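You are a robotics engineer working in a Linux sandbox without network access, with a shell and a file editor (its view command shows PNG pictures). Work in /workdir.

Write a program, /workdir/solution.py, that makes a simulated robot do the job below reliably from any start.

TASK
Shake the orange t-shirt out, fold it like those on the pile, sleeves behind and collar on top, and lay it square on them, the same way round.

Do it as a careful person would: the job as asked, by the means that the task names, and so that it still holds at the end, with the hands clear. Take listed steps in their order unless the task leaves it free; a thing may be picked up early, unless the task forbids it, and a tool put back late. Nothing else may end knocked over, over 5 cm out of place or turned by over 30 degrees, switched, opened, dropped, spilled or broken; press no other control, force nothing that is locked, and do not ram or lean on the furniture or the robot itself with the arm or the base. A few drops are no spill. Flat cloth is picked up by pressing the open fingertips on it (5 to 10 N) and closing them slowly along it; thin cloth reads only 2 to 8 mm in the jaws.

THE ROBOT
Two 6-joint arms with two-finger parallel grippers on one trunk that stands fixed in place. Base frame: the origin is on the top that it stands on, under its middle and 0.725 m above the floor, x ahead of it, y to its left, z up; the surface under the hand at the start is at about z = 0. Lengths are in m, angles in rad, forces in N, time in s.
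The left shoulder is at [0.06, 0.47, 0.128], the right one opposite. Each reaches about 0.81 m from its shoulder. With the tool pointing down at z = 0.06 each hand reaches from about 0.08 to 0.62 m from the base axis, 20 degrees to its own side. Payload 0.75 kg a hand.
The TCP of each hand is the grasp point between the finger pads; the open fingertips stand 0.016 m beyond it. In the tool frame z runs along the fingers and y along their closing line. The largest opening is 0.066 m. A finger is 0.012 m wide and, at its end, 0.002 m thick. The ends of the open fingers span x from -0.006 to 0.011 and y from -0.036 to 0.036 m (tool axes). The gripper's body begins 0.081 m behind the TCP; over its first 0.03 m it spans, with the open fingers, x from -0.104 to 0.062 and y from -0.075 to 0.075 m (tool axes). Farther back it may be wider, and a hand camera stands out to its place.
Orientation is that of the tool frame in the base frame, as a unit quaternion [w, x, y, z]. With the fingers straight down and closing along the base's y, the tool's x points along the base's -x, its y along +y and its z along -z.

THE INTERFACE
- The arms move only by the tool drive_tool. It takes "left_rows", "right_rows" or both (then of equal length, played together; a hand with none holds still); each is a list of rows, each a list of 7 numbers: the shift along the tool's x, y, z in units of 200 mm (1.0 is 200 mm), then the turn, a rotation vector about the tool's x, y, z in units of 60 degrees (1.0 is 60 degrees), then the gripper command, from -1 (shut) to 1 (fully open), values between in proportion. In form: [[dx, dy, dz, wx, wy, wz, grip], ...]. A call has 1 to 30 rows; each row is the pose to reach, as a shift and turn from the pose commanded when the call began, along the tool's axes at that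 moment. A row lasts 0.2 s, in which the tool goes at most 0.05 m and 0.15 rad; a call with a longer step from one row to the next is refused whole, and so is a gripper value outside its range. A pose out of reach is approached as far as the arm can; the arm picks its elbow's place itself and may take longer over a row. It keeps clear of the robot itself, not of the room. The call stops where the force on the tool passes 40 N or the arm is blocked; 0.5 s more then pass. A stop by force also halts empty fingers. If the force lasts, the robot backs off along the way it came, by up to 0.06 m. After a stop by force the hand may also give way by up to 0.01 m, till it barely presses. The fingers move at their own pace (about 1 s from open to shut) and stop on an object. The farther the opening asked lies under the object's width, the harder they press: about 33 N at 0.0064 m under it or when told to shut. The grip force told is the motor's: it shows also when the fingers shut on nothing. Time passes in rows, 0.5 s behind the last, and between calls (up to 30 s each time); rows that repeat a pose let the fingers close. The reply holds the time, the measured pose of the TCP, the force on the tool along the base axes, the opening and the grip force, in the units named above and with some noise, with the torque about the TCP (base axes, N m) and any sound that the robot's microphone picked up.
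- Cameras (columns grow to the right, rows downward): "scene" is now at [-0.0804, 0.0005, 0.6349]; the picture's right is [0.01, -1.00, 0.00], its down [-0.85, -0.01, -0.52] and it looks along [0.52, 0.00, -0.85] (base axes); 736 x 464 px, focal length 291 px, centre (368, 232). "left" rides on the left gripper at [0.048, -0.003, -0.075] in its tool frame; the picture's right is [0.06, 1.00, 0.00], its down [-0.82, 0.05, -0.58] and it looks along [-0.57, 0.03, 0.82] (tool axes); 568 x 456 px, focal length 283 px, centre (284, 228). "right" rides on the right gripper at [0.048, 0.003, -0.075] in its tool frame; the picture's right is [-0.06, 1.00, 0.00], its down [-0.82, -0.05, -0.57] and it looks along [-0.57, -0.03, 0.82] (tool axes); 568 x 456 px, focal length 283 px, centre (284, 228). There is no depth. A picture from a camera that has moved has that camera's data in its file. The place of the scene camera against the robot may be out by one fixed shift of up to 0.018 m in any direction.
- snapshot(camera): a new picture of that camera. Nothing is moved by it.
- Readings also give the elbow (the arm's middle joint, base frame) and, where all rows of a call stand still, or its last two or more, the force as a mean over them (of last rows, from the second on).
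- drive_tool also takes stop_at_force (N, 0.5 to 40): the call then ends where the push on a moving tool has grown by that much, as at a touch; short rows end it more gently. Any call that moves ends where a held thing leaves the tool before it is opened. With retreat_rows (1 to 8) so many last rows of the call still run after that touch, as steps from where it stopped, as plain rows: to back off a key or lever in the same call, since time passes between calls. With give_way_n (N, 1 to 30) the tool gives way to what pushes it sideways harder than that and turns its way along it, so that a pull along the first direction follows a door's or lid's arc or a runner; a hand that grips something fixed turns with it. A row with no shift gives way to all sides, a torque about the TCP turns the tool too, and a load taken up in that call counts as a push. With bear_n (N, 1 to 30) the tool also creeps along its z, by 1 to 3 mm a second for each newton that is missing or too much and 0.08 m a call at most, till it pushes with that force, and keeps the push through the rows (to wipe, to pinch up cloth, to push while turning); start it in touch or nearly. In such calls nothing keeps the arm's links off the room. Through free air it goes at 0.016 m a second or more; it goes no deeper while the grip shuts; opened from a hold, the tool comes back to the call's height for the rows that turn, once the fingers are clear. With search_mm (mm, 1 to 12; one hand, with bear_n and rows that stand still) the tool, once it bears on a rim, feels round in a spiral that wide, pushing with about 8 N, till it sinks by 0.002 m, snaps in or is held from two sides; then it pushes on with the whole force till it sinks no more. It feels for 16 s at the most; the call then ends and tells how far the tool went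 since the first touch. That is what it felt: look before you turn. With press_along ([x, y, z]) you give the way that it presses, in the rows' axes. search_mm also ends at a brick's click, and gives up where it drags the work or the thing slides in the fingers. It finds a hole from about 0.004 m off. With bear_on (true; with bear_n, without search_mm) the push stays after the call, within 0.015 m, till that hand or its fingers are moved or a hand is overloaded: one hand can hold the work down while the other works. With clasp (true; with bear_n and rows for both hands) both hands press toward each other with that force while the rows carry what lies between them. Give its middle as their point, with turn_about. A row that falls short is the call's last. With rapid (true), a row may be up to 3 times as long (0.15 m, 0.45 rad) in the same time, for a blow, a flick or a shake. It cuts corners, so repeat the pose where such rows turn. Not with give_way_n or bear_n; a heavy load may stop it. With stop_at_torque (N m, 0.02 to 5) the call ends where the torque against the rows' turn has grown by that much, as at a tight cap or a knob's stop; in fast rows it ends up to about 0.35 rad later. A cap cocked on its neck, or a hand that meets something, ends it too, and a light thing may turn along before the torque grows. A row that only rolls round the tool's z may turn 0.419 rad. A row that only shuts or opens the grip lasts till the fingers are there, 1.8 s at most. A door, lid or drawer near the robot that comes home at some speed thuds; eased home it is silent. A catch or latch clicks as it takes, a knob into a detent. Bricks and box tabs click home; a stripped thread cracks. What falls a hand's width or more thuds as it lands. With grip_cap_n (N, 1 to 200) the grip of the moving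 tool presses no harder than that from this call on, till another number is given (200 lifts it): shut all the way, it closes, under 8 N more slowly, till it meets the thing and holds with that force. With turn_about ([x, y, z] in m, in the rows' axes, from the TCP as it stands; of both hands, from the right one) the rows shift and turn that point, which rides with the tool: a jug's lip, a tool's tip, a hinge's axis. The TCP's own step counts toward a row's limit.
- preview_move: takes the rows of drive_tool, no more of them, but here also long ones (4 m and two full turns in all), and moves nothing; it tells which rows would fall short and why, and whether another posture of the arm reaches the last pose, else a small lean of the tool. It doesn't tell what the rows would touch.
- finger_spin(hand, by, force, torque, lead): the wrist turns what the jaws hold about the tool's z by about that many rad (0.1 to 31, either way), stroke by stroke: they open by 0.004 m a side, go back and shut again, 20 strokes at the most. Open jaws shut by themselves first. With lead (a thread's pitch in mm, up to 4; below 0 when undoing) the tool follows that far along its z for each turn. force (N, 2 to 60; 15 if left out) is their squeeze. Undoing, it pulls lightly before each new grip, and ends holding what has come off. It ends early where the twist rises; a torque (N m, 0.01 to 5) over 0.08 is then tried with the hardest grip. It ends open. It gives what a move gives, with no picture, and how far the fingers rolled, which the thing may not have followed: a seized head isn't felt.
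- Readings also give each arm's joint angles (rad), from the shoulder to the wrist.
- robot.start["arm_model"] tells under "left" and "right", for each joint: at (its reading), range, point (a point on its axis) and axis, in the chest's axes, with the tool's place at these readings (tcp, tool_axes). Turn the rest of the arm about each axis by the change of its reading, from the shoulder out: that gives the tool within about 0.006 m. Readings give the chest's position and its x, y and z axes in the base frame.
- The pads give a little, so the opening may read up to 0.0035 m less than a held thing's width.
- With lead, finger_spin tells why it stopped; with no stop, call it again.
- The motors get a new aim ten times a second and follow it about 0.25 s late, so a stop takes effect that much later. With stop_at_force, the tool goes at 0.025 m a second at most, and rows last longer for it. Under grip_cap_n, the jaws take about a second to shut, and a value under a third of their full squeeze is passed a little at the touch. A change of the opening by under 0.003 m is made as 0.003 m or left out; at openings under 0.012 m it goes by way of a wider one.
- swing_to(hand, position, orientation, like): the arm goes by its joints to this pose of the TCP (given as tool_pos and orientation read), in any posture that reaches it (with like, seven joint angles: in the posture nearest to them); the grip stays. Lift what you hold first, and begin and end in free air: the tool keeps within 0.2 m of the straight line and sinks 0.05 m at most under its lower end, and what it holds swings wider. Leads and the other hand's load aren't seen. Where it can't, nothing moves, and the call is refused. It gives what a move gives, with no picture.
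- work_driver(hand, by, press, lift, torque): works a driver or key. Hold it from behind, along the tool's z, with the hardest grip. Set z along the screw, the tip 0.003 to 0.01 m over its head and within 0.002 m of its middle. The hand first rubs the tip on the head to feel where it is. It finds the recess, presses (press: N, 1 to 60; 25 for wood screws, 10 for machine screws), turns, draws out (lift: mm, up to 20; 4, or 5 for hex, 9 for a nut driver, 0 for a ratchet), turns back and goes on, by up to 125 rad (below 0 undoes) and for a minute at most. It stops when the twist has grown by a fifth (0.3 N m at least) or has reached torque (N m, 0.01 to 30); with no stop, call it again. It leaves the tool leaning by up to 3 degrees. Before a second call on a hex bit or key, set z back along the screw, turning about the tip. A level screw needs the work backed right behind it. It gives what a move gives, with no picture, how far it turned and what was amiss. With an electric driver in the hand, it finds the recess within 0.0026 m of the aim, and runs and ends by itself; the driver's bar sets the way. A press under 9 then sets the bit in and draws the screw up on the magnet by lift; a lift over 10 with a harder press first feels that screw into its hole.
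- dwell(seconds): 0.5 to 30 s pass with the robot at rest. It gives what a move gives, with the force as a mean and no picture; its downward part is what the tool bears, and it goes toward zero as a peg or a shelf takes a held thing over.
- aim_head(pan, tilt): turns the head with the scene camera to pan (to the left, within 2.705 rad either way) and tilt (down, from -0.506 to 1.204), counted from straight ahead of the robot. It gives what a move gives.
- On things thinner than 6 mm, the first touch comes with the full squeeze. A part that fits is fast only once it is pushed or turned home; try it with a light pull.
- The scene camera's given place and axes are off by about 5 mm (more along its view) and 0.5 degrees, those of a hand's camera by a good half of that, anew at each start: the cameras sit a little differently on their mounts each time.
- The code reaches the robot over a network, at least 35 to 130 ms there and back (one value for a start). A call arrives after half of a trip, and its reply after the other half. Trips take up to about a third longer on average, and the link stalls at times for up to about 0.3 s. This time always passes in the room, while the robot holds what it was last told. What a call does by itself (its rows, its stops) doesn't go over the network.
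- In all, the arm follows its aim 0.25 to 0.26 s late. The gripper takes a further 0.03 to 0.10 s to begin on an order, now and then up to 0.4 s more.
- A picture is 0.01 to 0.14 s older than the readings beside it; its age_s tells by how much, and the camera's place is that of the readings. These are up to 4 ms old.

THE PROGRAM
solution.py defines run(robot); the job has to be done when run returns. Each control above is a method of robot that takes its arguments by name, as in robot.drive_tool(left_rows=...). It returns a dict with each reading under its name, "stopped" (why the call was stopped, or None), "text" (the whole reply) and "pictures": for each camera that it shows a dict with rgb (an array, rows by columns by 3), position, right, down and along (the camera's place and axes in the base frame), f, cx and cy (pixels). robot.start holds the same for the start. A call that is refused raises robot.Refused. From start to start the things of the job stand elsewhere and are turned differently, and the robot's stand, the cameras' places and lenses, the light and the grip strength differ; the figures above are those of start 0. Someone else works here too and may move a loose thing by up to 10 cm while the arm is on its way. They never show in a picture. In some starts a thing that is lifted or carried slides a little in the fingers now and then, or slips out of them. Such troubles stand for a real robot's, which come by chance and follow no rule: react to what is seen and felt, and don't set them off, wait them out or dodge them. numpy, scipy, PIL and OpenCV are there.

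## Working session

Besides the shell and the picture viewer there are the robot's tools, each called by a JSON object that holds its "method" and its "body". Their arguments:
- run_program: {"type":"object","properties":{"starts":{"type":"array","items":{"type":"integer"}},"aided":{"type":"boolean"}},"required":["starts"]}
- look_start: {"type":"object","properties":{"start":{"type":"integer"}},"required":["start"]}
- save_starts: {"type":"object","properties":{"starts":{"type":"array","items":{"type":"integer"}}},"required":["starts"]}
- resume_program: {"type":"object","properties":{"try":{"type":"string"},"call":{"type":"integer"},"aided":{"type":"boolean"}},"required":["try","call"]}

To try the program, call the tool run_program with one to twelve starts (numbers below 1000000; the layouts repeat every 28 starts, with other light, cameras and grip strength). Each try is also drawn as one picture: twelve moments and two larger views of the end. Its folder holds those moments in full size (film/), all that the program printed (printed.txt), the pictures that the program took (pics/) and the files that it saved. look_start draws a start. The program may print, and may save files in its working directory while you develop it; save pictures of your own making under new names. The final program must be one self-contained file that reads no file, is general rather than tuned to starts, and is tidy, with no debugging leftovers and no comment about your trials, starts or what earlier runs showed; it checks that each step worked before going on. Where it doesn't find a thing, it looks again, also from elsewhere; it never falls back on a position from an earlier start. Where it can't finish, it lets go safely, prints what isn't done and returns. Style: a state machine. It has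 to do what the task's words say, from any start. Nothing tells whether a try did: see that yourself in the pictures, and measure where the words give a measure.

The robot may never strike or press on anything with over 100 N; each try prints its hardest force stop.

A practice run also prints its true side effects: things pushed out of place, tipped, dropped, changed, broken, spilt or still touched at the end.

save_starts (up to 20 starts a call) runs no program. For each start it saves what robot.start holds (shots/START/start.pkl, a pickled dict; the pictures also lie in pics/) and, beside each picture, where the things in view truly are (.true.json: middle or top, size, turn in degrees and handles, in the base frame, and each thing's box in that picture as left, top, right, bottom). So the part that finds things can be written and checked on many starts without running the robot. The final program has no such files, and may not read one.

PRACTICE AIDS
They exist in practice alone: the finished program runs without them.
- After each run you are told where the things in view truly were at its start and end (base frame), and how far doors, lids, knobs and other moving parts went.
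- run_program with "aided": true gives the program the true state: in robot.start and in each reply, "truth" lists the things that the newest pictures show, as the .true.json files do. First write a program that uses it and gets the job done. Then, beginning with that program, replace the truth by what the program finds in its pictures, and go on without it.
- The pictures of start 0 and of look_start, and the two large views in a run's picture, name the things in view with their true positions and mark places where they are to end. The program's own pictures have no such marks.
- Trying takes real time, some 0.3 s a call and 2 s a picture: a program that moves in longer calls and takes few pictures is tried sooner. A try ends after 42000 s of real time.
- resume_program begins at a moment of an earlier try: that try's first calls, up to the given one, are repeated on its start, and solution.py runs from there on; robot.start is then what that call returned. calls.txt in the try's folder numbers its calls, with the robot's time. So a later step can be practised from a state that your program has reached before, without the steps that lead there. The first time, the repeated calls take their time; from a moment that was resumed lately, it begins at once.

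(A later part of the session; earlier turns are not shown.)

View /workdir/dev/o1.png

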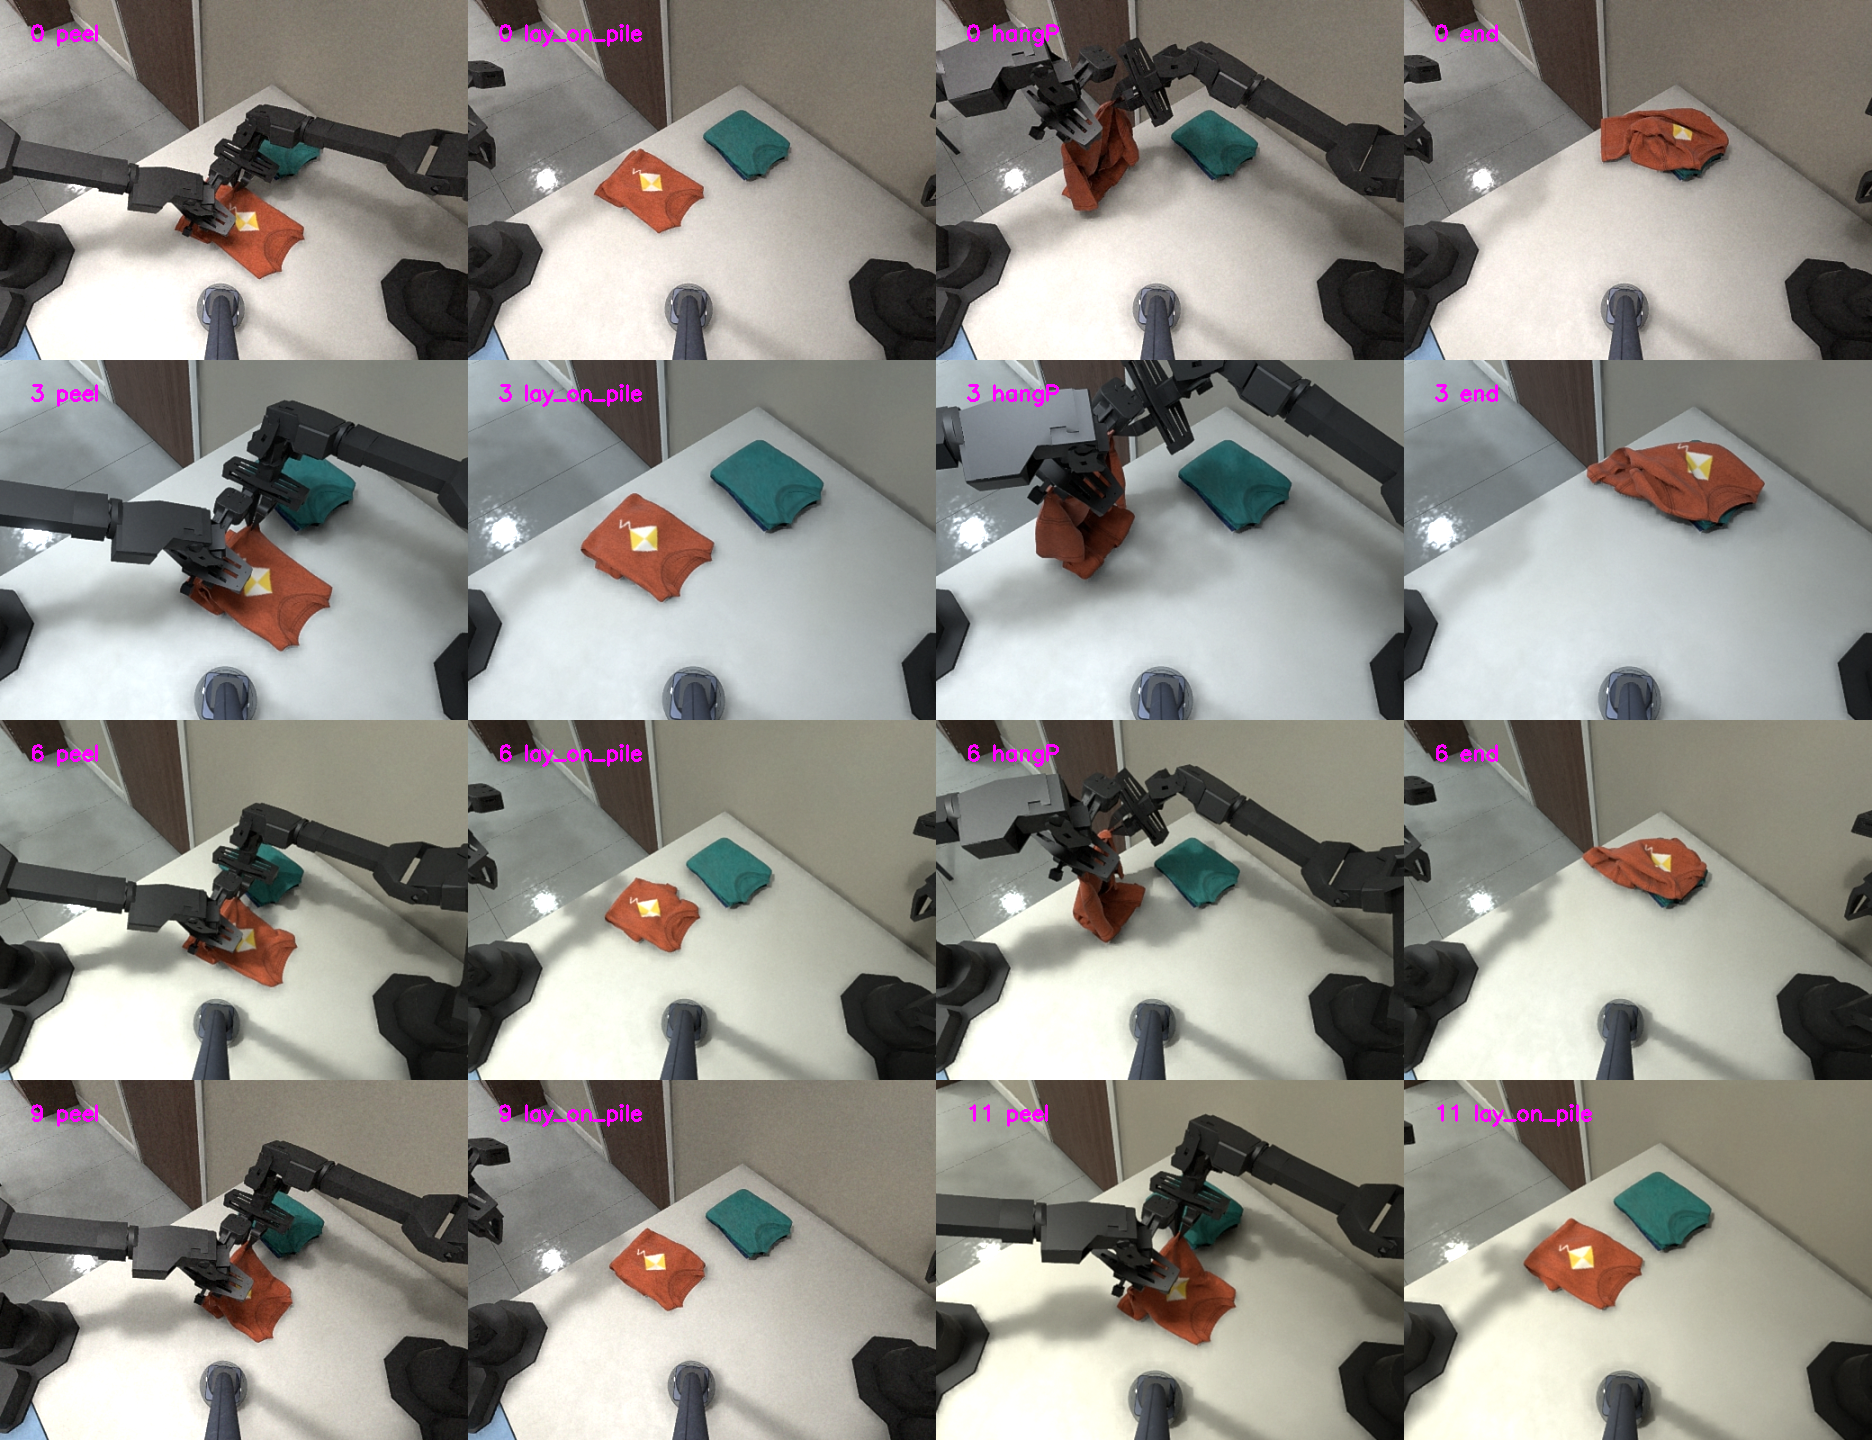

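View /workdir/dev/o2.png

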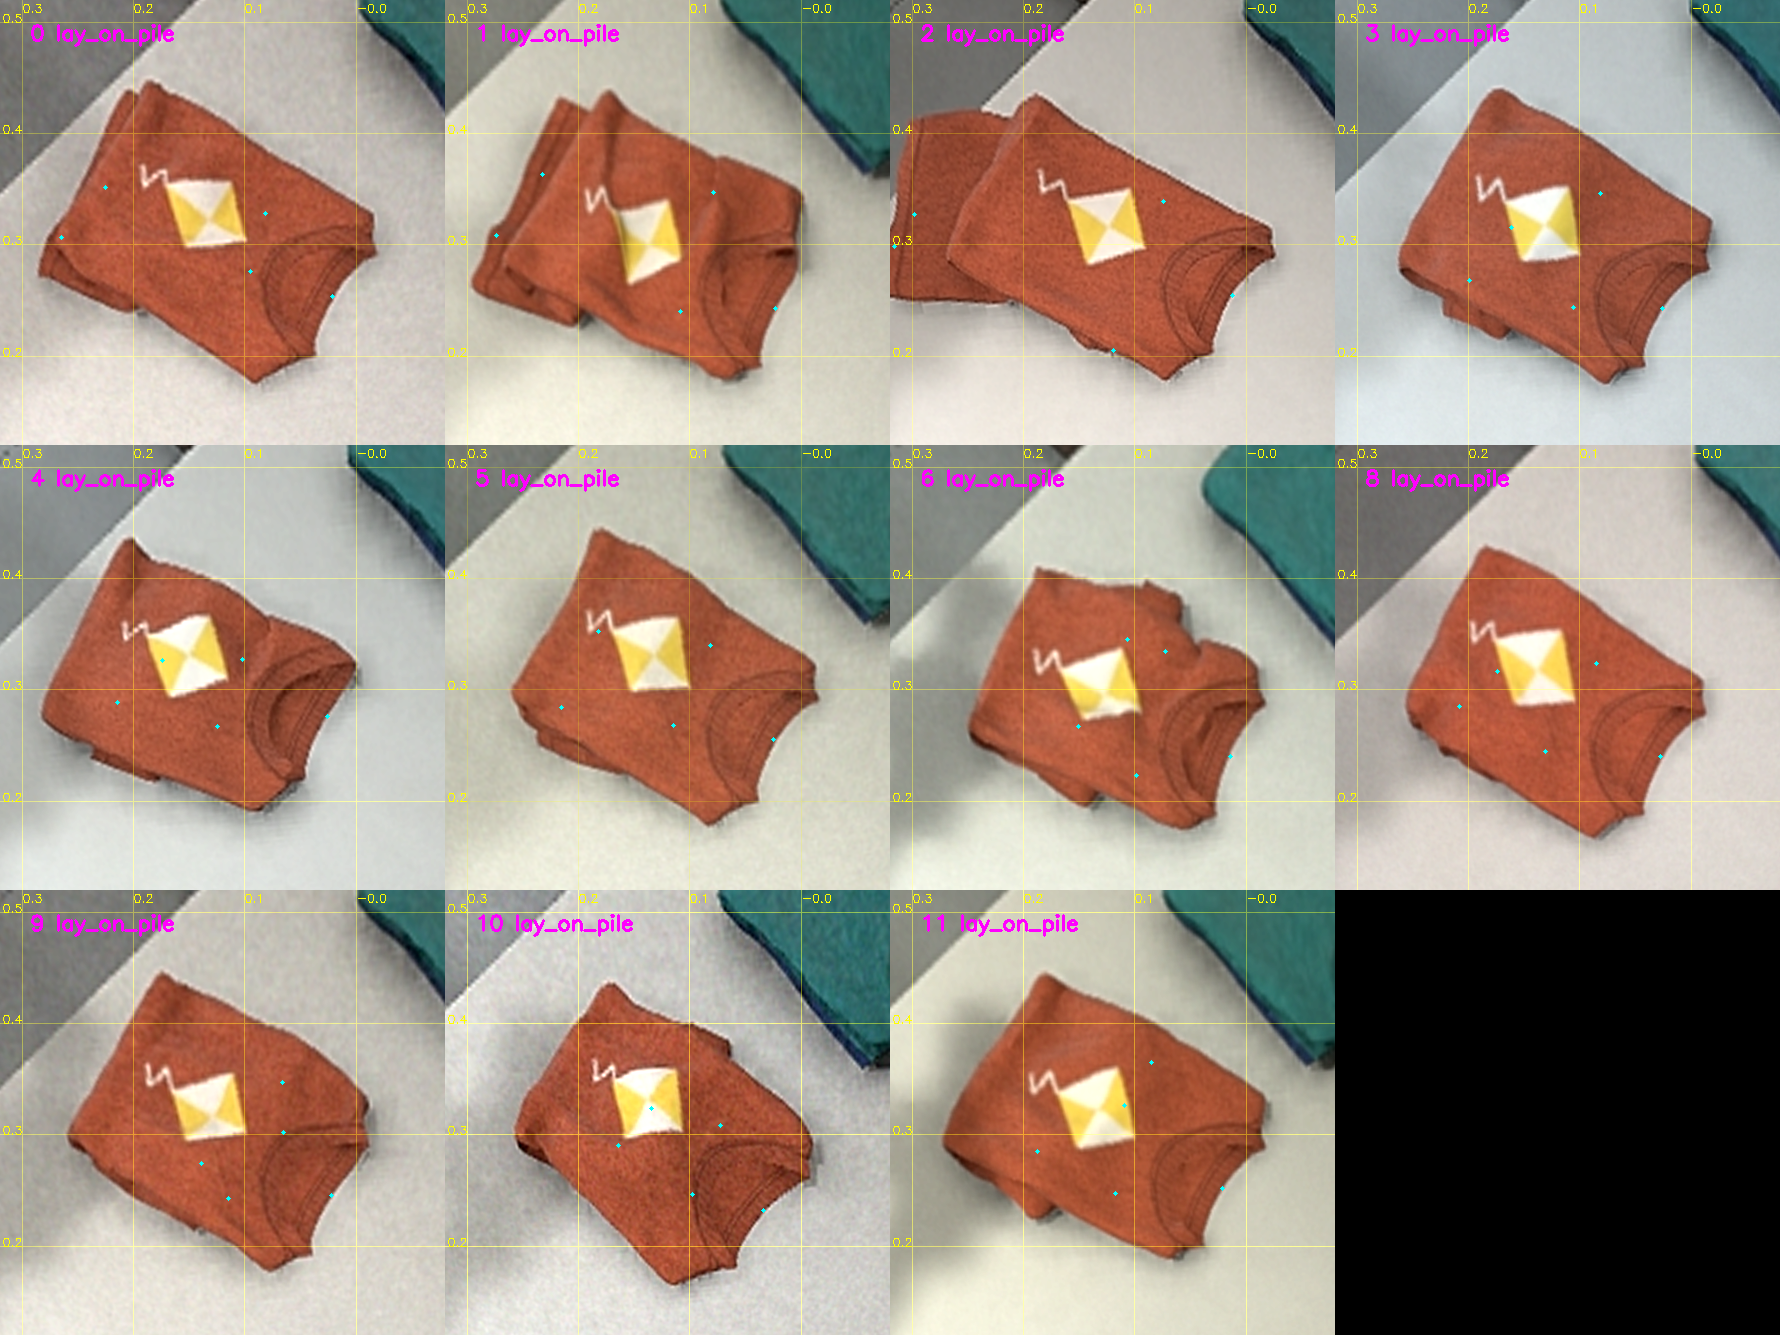

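View /workdir/start0/pics/000_scene.png

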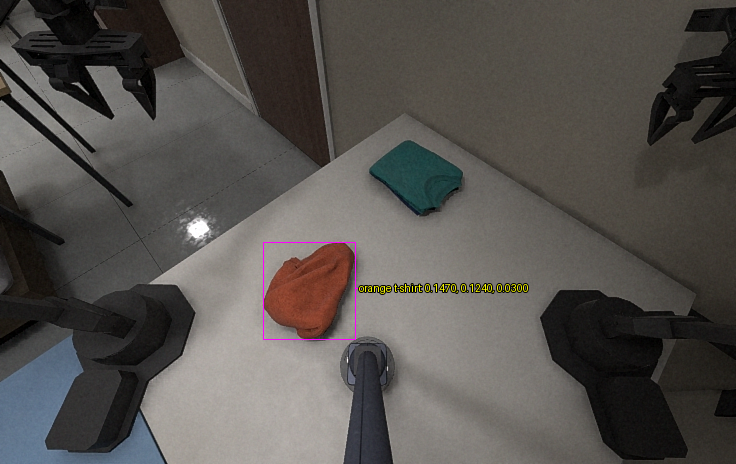

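```bash
cd /workdir; ls runs | cut -d_ -f1 | sort | uniq -c | tr '\n' ';'; echo; for d in runs/00[2-8]_start0 runs/016_start3 runs/015_start3; do echo $d; grep -E ' t=' $d/log.txt 2>/dev/null | tail -1 | cut -c1-60; done; grep -vE 'snap' runs/016_start9/log.txt | cut -c1-170 | tail -62
```

```text
      1 002;      1 004;      4 005;     12 006;      4 007;     12 008;     12 009;     12 010;      1 011;      1 012;     12 013;     12 014;     12 015;     12 016;
runs/004_start0
runs/005_start0
runs/006_start0
runs/007_start0
runs/008_start0
  #32 t=56.3 (1921s) n=7 rapid | l [0.238, 0.358, 0.237] F[-
runs/016_start3
  #77 t=170.3 (4935s) n=12 rapid | l [0.206, 0.401, 0.235] F
runs/015_start3
  #95 t=167.9 (4377s) n=5 rapid | l [0.345, 0.046, 0.085] F[
  #32 t=71.5 (2498s) n=9 bear_n | l [0.252, 0.273, 0.019] F[-1.3, 0.0, 10.2] w0.0033 
PINCH left [0.253 0.274 0.025] [0.252 0.273 0.019] 0.003
STATE lay_by_sleeves
  #33 t=73.6 (2542s) n=7 rapid | l [0.315, 0.387, 0.42] F[-4.7, -2.1, -8.0] w0.003 | r [0.402, -0.07, 0.406] F[-8.7, -6.5, -8.6] w0.0033 
  #34 t=75.5 (2575s) n=5 rapid | l [0.311, 0.39, 0.421] F[-5.3, -0.3, -9.5] w0.003 | r [0.395, -0.073, 0.414] F[-11.9, -6.8, -11.1] w0.0033 
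  #35 t=78.1 (2623s) n=9 rapid | l [0.116, 0.35, 0.184] F[3.7, -2.5, 3.9] w0.003 | r [0.193, -0.102, 0.17] F[4.4, 10.4, 1.1] w0.0033 
  #36 t=80.0 (2658s) n=3 rapid | l [0.137, 0.321, 0.277] F[-2.2, 3.5, -7.2] w0.0402 
LOOK lay_by_sleeves
HEM 1.0 202.607 [0.305 0.31 ]
  #38 t=82.3 (2698s) n=7 rapid | l [0.293, 0.246, 0.085] F[-5.7, 4.6, -0.5] w0.0402 
  #39 t=83.3 (2714s) n=2 | l [0.298, 0.244, 0.032] F[0.5, -1.3, 3.6] w0.0402 
  #40 t=91.9 (2906s) n=9 bear_n | l [0.303, 0.243, 0.019] F[-0.6, -2.8, 9.9] w0.0036 
PINCH left [0.301 0.243 0.025] [0.303 0.243 0.019] 0.004
STATE lay_by_diagonal
  #41 t=94.2 (2960s) n=8 rapid | l [0.302, 0.185, 0.555] F[-5.2, 4.2, -13.7] w0.0033 | r [0.233, -0.064, 0.282] F[3.8, 8.6, 3.1] w0.0033 
  #42 t=97.1 (3022s) n=7 rapid | l [0.307, 0.182, 0.563] F[-4.9, 5.2, -13.3] w0.0033 | r [0.23, -0.064, 0.276] F[-0.3, 0.3, -5.3] w0.0033 
  #43 t=98.6 (3055s) n=4 rapid | l [0.318, 0.194, 0.457] F[0.9, -2.0, 4.9] w0.0033 | r [0.188, -0.184, 0.449] F[-3.6, -4.6, -9.1] w0.0033 
  #44 t=100.8 (3102s) n=5 rapid | l [0.319, 0.196, 0.457] F[-8.8, 5.9, -14.5] w0.0033 | r [0.185, -0.182, 0.447] F[-0.8, -6.0, -11.1] w0.0033 
LOOK hangA
  #46 t=102.2 (3135s) n=3 rapid | l [0.18, 0.248, 0.382] F[4.3, -1.8, 7.2] w0.0033 | r [0.04, -0.134, 0.373] F[-0.1, 1.0, 3.8] w0.0033 
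  #47 t=105.1 (3207s) n=11 | l [0.468, 0.134, 0.1] F[-14.2, 7.8, -2.8] w0.0033 | r [0.337, -0.248, 0.103] F[-6.4, -4.2, -0.9] w0.0033 
  #48 t=107.7 (3255s) n=7 rapid | r [0.224, -0.282, 0.197] F[5.3, 4.9, 3.5] w0.0405 
LOOK lay_by_diagonal
SHOULDER 0.771 207.592 [ 0.169 -0.117] True
  #50 t=109.8 (3307s) n=5 rapid | r [0.17, -0.019, 0.075] F[-2.1, -11.2, -1.4] w0.0405 
  #51 t=110.9 (3327s) n=2 | r [0.172, -0.014, 0.024] F[0.0, 1.3, 3.8] w0.0405 
  #52 t=119.0 (3560s) n=9 bear_n | r [0.167, -0.007, 0.018] F[-0.9, -5.5, 7.6] w0.0036 
PINCH right [ 0.165 -0.007  0.025] [ 0.167 -0.007  0.018] 0.004
STATE fold_sides
  #53 t=121.1 (3625s) n=7 rapid | l [0.336, 0.124, 0.439] F[1.2, -0.2, -4.8] w0.0033 | r [0.158, -0.2, 0.453] F[-1.8, -0.5, -8.4] w0.0036 
  #54 t=123.9 (3696s) n=7 rapid | l [0.324, 0.131, 0.448] F[-8.3, 7.5, -12.8] w0.0033 | r [0.159, -0.2, 0.454] F[0.2, -4.9, -11.9] w0.0036 
  #55 t=125.2 (3737s) n=3 rapid | l [0.206, 0.098, 0.38] F[0.4, -0.4, 1.2] w0.003 | r [0.027, -0.226, 0.381] F[-1.4, 6.2, 6.2] w0.0033 
  #56 t=127.8 (3828s) n=9 | l [0.387, 0.002, 0.188] F[-12.7, 13.3, -6.7] w0.003 | r [0.213, -0.328, 0.207] F[-0.5, 1.2, 3.9] w0.0033 
  #57 t=130.2 (3914s) n=9 | l [0.2, 0.102, 0.032] F[1.8, -6.6, -0.4] w0.003 | r [0.03, -0.23, 0.035] F[4.3, -4.8, 1.3] w0.0036 
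  #58 t=133.9 (4011s) n=12 rapid | l [0.196, 0.401, 0.232] F[-0.3, 0.3, -4.8] w0.024 | r [0.19, -0.398, 0.238] F[-3.1, -1.4, -6.0] w0.0246 
STATE fold_in_half
LOOK fold_in_half
STRIP [ 0.181 -0.122] 63.175 0.18 0.438 0.004 [-0.005 -0.227]
  #60 t=136.9 (4021s) n=7 rapid | l [0.115, -0.079, 0.076] F[-0.7, 16.3, -1.5] w0.0561 | r [0.239, -0.152, 0.088] F[-4.3, -8.1, -0.9] w0.0564 
  #61 t=138.0 (4040s) n=2 | l [0.115, -0.082, 0.024] F[-0.8, -4.5, 7.5] w0.0558 | r [0.242, -0.148, 0.031] F[1.4, 1.8, 3.4] w0.0564 
  #62 t=146.4 (4391s) n=9 bear_n | l [0.12, -0.089, 0.024] F[-3.1, 8.3, 8.2] w0.0069 | r [0.243, -0.145, 0.018] F[0.5, -1.0, 9.2] w0.0069 
PINCH left [ 0.123 -0.087  0.028] [ 0.12  -0.089  0.024] 0.007
PINCH right [ 0.245 -0.149  0.028] [ 0.243 -0.145  0.018] 0.007
  #63 t=148.5 (4461s) n=7 | l [0.188, 0.038, 0.122] F[2.3, -11.9, 0.9] w0.0066 | r [0.306, -0.027, 0.127] F[-6.7, -11.1, -3.0] w0.0069 
LOOK peel
  #65 t=150.7 (4537s) n=7 | l [0.282, 0.223, 0.045] F[2.4, -4.9, 1.2] w0.0066 | r [0.392, 0.145, 0.03] F[-9.9, -16.4, 2.0] w0.0066 
  #66 t=155.0 (4629s) n=12 rapid | l [0.201, 0.403, 0.236] F[-1.8, -1.0, -6.0] w0.0297 | r [0.198, -0.401, 0.242] F[3.1, 1.2, 4.5] w0.0297 
STATE lay_on_pile
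LOOK lay_on_pile
PACKET [0.312 0.12 ] 60.611 0.19 0.236 0.004 [-0.068 -0.121] [ 0.068 -0.105]
  #68 t=157.4 (4635s) n=6 rapid | l [0.198, 0.058, 0.089] F[-1.0, 10.5, -0.1] w0.0546 | r [0.322, -0.019, 0.09] F[-5.8, -8.2, -0.2] w0.0546 
  #69 t=158.5 (4640s) n=2 | l [0.199, 0.052, 0.036] F[1.1, -1.7, 3.3] w0.0546 | r [0.326, -0.013, 0.038] F[1.7, 2.2, 3.9] w0.0546 
  #70 t=162.0 (4738s) n=12 bear_n | l [0.193, 0.06, 0.017] F[-2.5, -16.0, 6.8] w0.0 | r [0.333, 0.02, 0.016] F[-5.9, -10.2, 7.4] w0.0033 
PINCH left [0.191 0.049 0.039] [0.193 0.06  0.017] 0.0
  #71 t=164.1 (4793s) n=7 | l [0.202, 0.06, 0.039] F[-1.0, -2.6, 3.1] w0.0633 
  #72 t=167.3 (4866s) n=12 bear_n | l [0.194, 0.062, 0.018] F[-3.8, -17.1, 8.9] w0.0 
PINCH left [0.191 0.049 0.039] [0.194 0.062 0.018] 0.0
  #73 t=169.4 (4939s) n=7 | l [0.202, 0.061, 0.037] F[0.8, -1.3, 2.9] w0.0636 
  #74 t=172.4 (4996s) n=12 bear_n | l [0.195, 0.063, 0.018] F[-3.5, -15.2, 7.3] w0.0 
PINCH right [ 0.322 -0.006  0.039] [0.333 0.021 0.016] 0.003
TROUBLE the left hand holds nothing
LOOK trouble
```

```bash
cd /workdir/dev; COLS=6 RES=0.0016 BOX="(0.0,0.5),(-0.36,0.14)" python3 sh.py 016 fold_in_half; grep -E 'GAPS|TROUBLE' -A3 ../runs/016_start7/log.txt | cut -c1-400; head -20 ../runs/016_start7/log.txt | cut -c1-200
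```

```text
GAPS [0.048 0.032 0.002 0.063 0.071 0.064 0.065 0.074 0.088]
TROUBLE no room for the hand
LOOK trouble
  #15 snap scene [[0.192, 0.236, 0.001], [0.161, 0.212, 0.005], [0.262, 0.237, 0.001], [0.135, 0.176, 0.001]] [0.236, 0.24, 0.028] 0.15
VARIANT {'troubles': 0, 'turnz': 0.185, 'tiltl': 0.45, 'down': ((-0.02, 0.085), (0.025, 0.04)), 'peel': [(0.04, 0.06), (0.26, 0.11)], 'open': 0.044, 'tilt2': 0.5, 'frac': 0.5, 'bite': 0.014, 'lean3': 
STATE survey
LOOK survey
  #2 snap scene [[0.201, 0.265, 0.002], [0.215, 0.208, 0.002], [0.217, 0.249, 0.023], [0.133, 0.248, 0.001]] [0.158, 0.19, 0.003] 0.21
CAM [ 0.006 -0.005 -0.001]
STATE pick_up
LOOK pick_up
  #3 snap scene [[0.201, 0.265, 0.002], [0.215, 0.208, 0.002], [0.217, 0.249, 0.023], [0.133, 0.248, 0.001]] [0.158, 0.19, 0.003] 0.21
  #4 t=3.4 (14s) n=4 rapid | l [0.165, 0.258, 0.131] F[0.5, 0.3, 3.3] w0.0421 | r [0.2, -0.402, 0.243] F[3.6, 0.6, 4.8] w0.066 
  #5 t=4.4 (48s) n=2 | l [0.166, 0.255, 0.059] F[-2.3, -1.4, 3.9] w0.0421 
  #6 t=10.0 (396s) n=1 | l [0.167, 0.256, 0.056] F[0.4, -2.3, 1.1] w0.0044 
STATE find_tips
  #7 t=12.7 (574s) n=8 rapid | l [0.214, -0.037, 0.408] F[-2.6, 11.6, -10.7] w0.0044 | r [0.199, -0.402, 0.242] F[1.5, 2.5, 2.8] w0.04 
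  #8 t=14.9 (685s) n=5 rapid | l [0.208, -0.033, 0.415] F[-2.5, 12.1, -10.4] w0.0044 
LOOK find_tips
  #9 snap scene [[0.198, 0.016, 0.128], [0.22, -0.037, 0.152], [0.248, -0.119, 0.218], [0.163, -0.046, 0.128]] [0.238, -0.106, 0.257] 0.15
LENGTH 0.425
  #10 t=17.2 (756s) n=8 rapid | l [0.208, 0.27, 0.203] F[2.7, -6.4, 3.2] w0.0044 
LOOK find_tips1
  #11 snap scene [[0.193, 0.236, 0.001], [0.163, 0.214, 0.003], [0.262, 0.237, 0.001], [0.116, 0.172, 0.001]] [0.237, 0.24, 0.03] 0.16
```

View /workdir/dev/o.png

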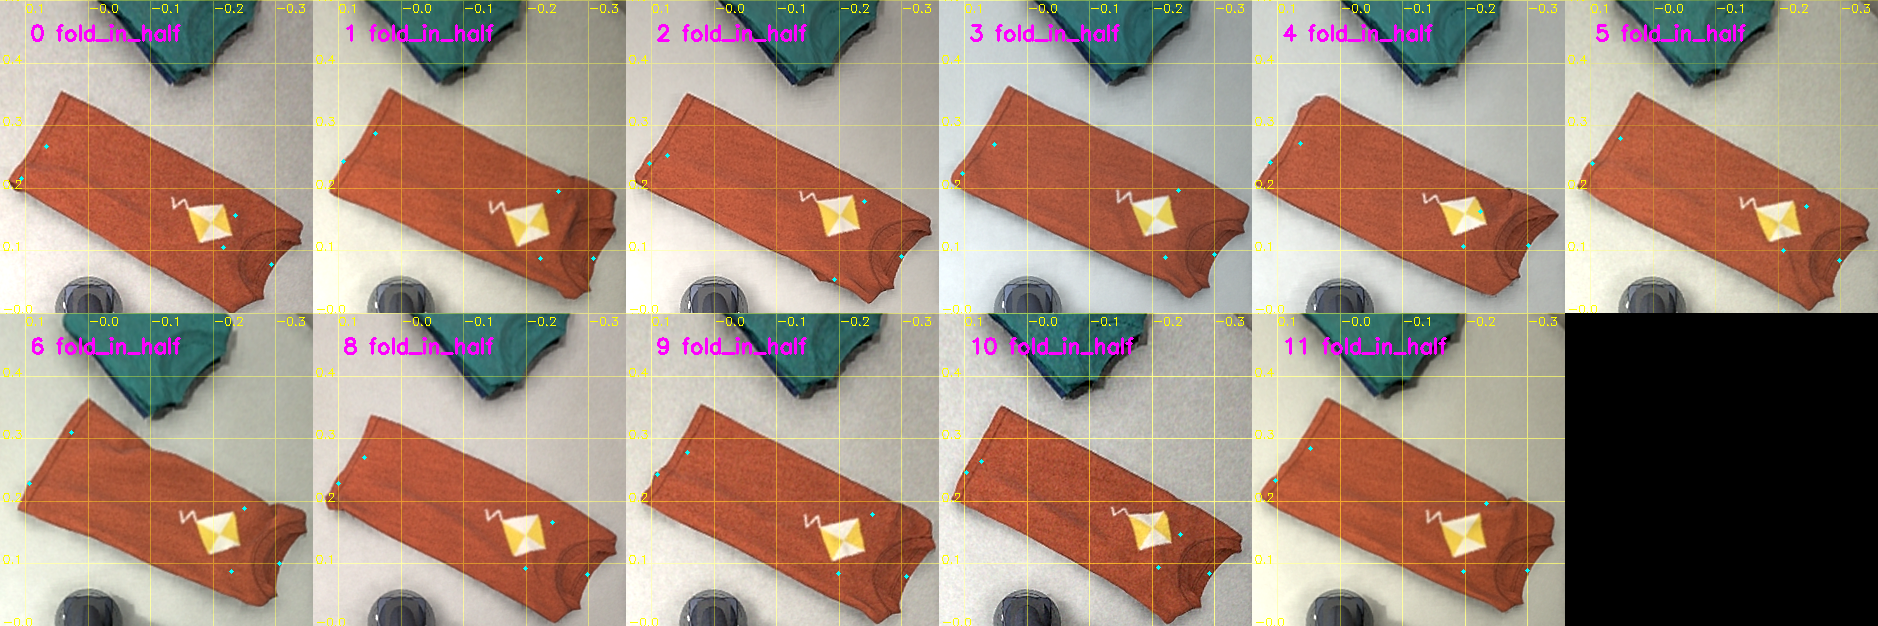

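```bash
cd /workdir/dev; COLS=4 python3 sh.py 016 find_tips,find_tips1,trouble 7,8 raw; grep -h LENGTH ../runs/01[3-6]_start*/log.txt | awk '{printf "%s ", $2}'; echo; sed -n 20,32p ../runs/016_start7/log.txt | cut -c1-200; cat util.py kin.py
```

```text
0.425 0.556 0.39 0.559 0.42 0.547 0.405 0.568 0.425 0.528 0.417 0.53 0.39 0.525 0.395 0.572 0.4 0.58 0.405 0.563 0.41 0.561 0.405 0.52 0.4 0.525 0.405 0.545 0.413 0.533 0.435 0.568 0.411 0.571 0.43 0.509 0.415 0.565 0.39 0.565 0.405 0.575 0.425 0.584 0.4 0.556 0.4 0.578 0.4 0.58 0.395 0.545 0.411 0.538 0.435 0.585 0.415 0.327 0.357 0.352 0.357 0.41 0.55 0.416 0.54 0.41 0.564 0.375 0.564 0.39 0.555 0.385 0.491 0.405 0.577 0.39 0.576 0.41 0.555 0.4 0.555 0.41 0.533 0.43 0.583 0.411 0.563 0.416 0.572 0.405 0.565 0.38 0.562 0.405 0.584 0.425 0.39 0.572 0.4 0.53 
  #11 snap scene [[0.193, 0.236, 0.001], [0.163, 0.214, 0.003], [0.262, 0.237, 0.001], [0.116, 0.172, 0.001]] [0.237, 0.24, 0.03] 0.16
  #12 t=19.8 (823s) n=8 rapid | r [0.145, 0.176, 0.076] F[-3.1, -21.2, -2.5] w0.04 
  #13 t=20.8 (852s) n=2 | r [0.145, 0.18, 0.023] F[-1.3, 3.8, 3.5] w0.04 
  #14 t=28.9 (1081s) n=9 bear_n | r [0.148, 0.186, 0.02] F[-1.0, -6.1, 8.1] w0.0044 
PINCH right [0.148 0.182 0.025] [0.148 0.186 0.02 ] 0.004
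GAPS [0.048 0.032 0.002 0.063 0.071 0.064 0.065 0.074 0.088]
TROUBLE no room for the hand
LOOK trouble
  #15 snap scene [[0.192, 0.236, 0.001], [0.161, 0.212, 0.005], [0.262, 0.237, 0.001], [0.135, 0.176, 0.001]] [0.236, 0.24, 0.028] 0.15
import pickle, json, cv2, numpy as np
def loadpic(path):
    im=cv2.cvtColor(cv2.imread(path),cv2.COLOR_BGR2RGB)
    j=json.load(open(path[:-4]+'.json'))
    p={k:(np.array(v) if isinstance(v,list) else v) for k,v in j.items()}
    p['rgb']=im
    return p
def proj(p,X):
    d=np.asarray(X,float)-p['position']
    z=d@p['along']
    return np.stack([p['cx']+p['f']*(d@p['right'])/z,p['cy']+p['f']*(d@p['down'])/z],-1),z
def unproj(p,uv,z=0):
    uv=np.asarray(uv,float)
    r=((uv[...,0:1]-p['cx'])*p['right']+(uv[...,1:2]-p['cy'])*p['down'])/p['f']+p['along']
    return p['position']+r*((z-p['position'][2])/r[...,2:3])
def top(p,z=0,x=(-0.3,0.8),y=(-0.7,0.7),res=0.002,grid=True):
    xs=np.arange(x[1],x[0],-res); ys=np.arange(y[1],y[0],-res)
    X=np.stack(np.broadcast_arrays(xs[:,None],ys[None,:],z),-1)
    uv,d=proj(p,X); uv[d<=0]=-10
    im=cv2.remap(p['rgb'],uv[...,0].astype('f4')-.5,uv[...,1].astype('f4')-.5,cv2.INTER_CUBIC)
    im=cv2.cvtColor(im,cv2.COLOR_RGB2BGR)
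    if grid:
        o=im.copy()
        for g in np.arange(-1,1.01,0.1):
            r=int(round((x[1]-g)/res)); c=int(round((y[1]-g)/res))
            cv2.line(o,(0,r),(im.shape[1],r),(0,255,255),1); cv2.line(o,(c,0),(c,im.shape[0]),(0,255,255),1)
        im=cv2.addWeighted(im,.8,o,.2,0)
        for g in np.arange(-1,1.01,0.1):
            r=int(round((x[1]-g)/res)); c=int(round((y[1]-g)/res))
            cv2.putText(im,f'{g:.1f}',(2,r),0,.4,(0,255,255),1); cv2.putText(im,f'{g:.1f}',(c,12),0,.4,(0,255,255),1)
    return im
import numpy as np
from scipy.spatial.transform import Rotation as Rot
SH={'left':np.array([.06,.47,.128]),'right':np.array([.06,-.47,.128])}
def ik(h,p,R):
    """returns (ok, waist, shoulder, elbow, roll, pitch, spin, wrist distance)"""
    M=R.as_matrix(); w=np.array(p)-0.2*M[:,2]-SH[h]
    yaw=np.arctan2(w[1],w[0]); r=np.hypot(w[0],w[1]); d=np.hypot(r,w[2])
    a,b=0.306,0.3
    if d>a+b: return dict(ok=False,d=round(d,3))
    up=np.arctan2(w[2],r)+np.arccos((a*a+d*d-b*b)/(2*a*d))
    e=np.array([a*np.cos(up),a*np.sin(up)]); fo=np.arctan2(w[2]-e[1],r-e[0])
    sh=np.arctan2(.3,.06)-up; el=(up-fo)+0.197
    F=(Rot.from_euler('z',yaw)*Rot.from_euler('y',-fo)).as_matrix()
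    T=F.T@np.c_[M[:,2],M[:,1],-M[:,0]]
    r1,pi,r2=Rot.from_matrix(T).as_euler('XYX')
    if abs(r1)>np.pi/2: r1-=np.sign(r1)*np.pi; pi=-pi; r2-=np.sign(r2)*np.pi
    return dict(ok=bool(-1.81<sh<1.22 and -1.83<pi<2.19),d=round(d,3),q=np.round([yaw,sh,el,r1,pi,r2],2),elbow_z=round(e[1]+.128,2))
if __name__=='__main__':
    exec(open('/workdir/dev/base0.py').read())
    print(ik('left',[0.151,0.1288,0.1975],q2R([-0.001, 0.496, 0.868, 0.01])))
    print(ik('right',[0.3781, -0.2041, 0.1774],q2R([-0.005, -0.377, 0.926, -0.007])))
    for p,t in [([.25,.05,.66],90),([.25,.1,.68],90),([.25,.1,.6],70),([.25,.1,.5],50),([.25,-.1,.15],90),([.25,-.1,.1],60),([.25,-.1,.02],0),([.25,-.15,.02],20),([.25,-.2,.02],35),([.48,-.13,.06],35),([.55,-.0,.06],35)]:
        yaw=np.degrees(np.arctan2(p[1]-.47,p[0]-.06))
        print(p,t,ik('left',p,tool(yaw,t)))
```

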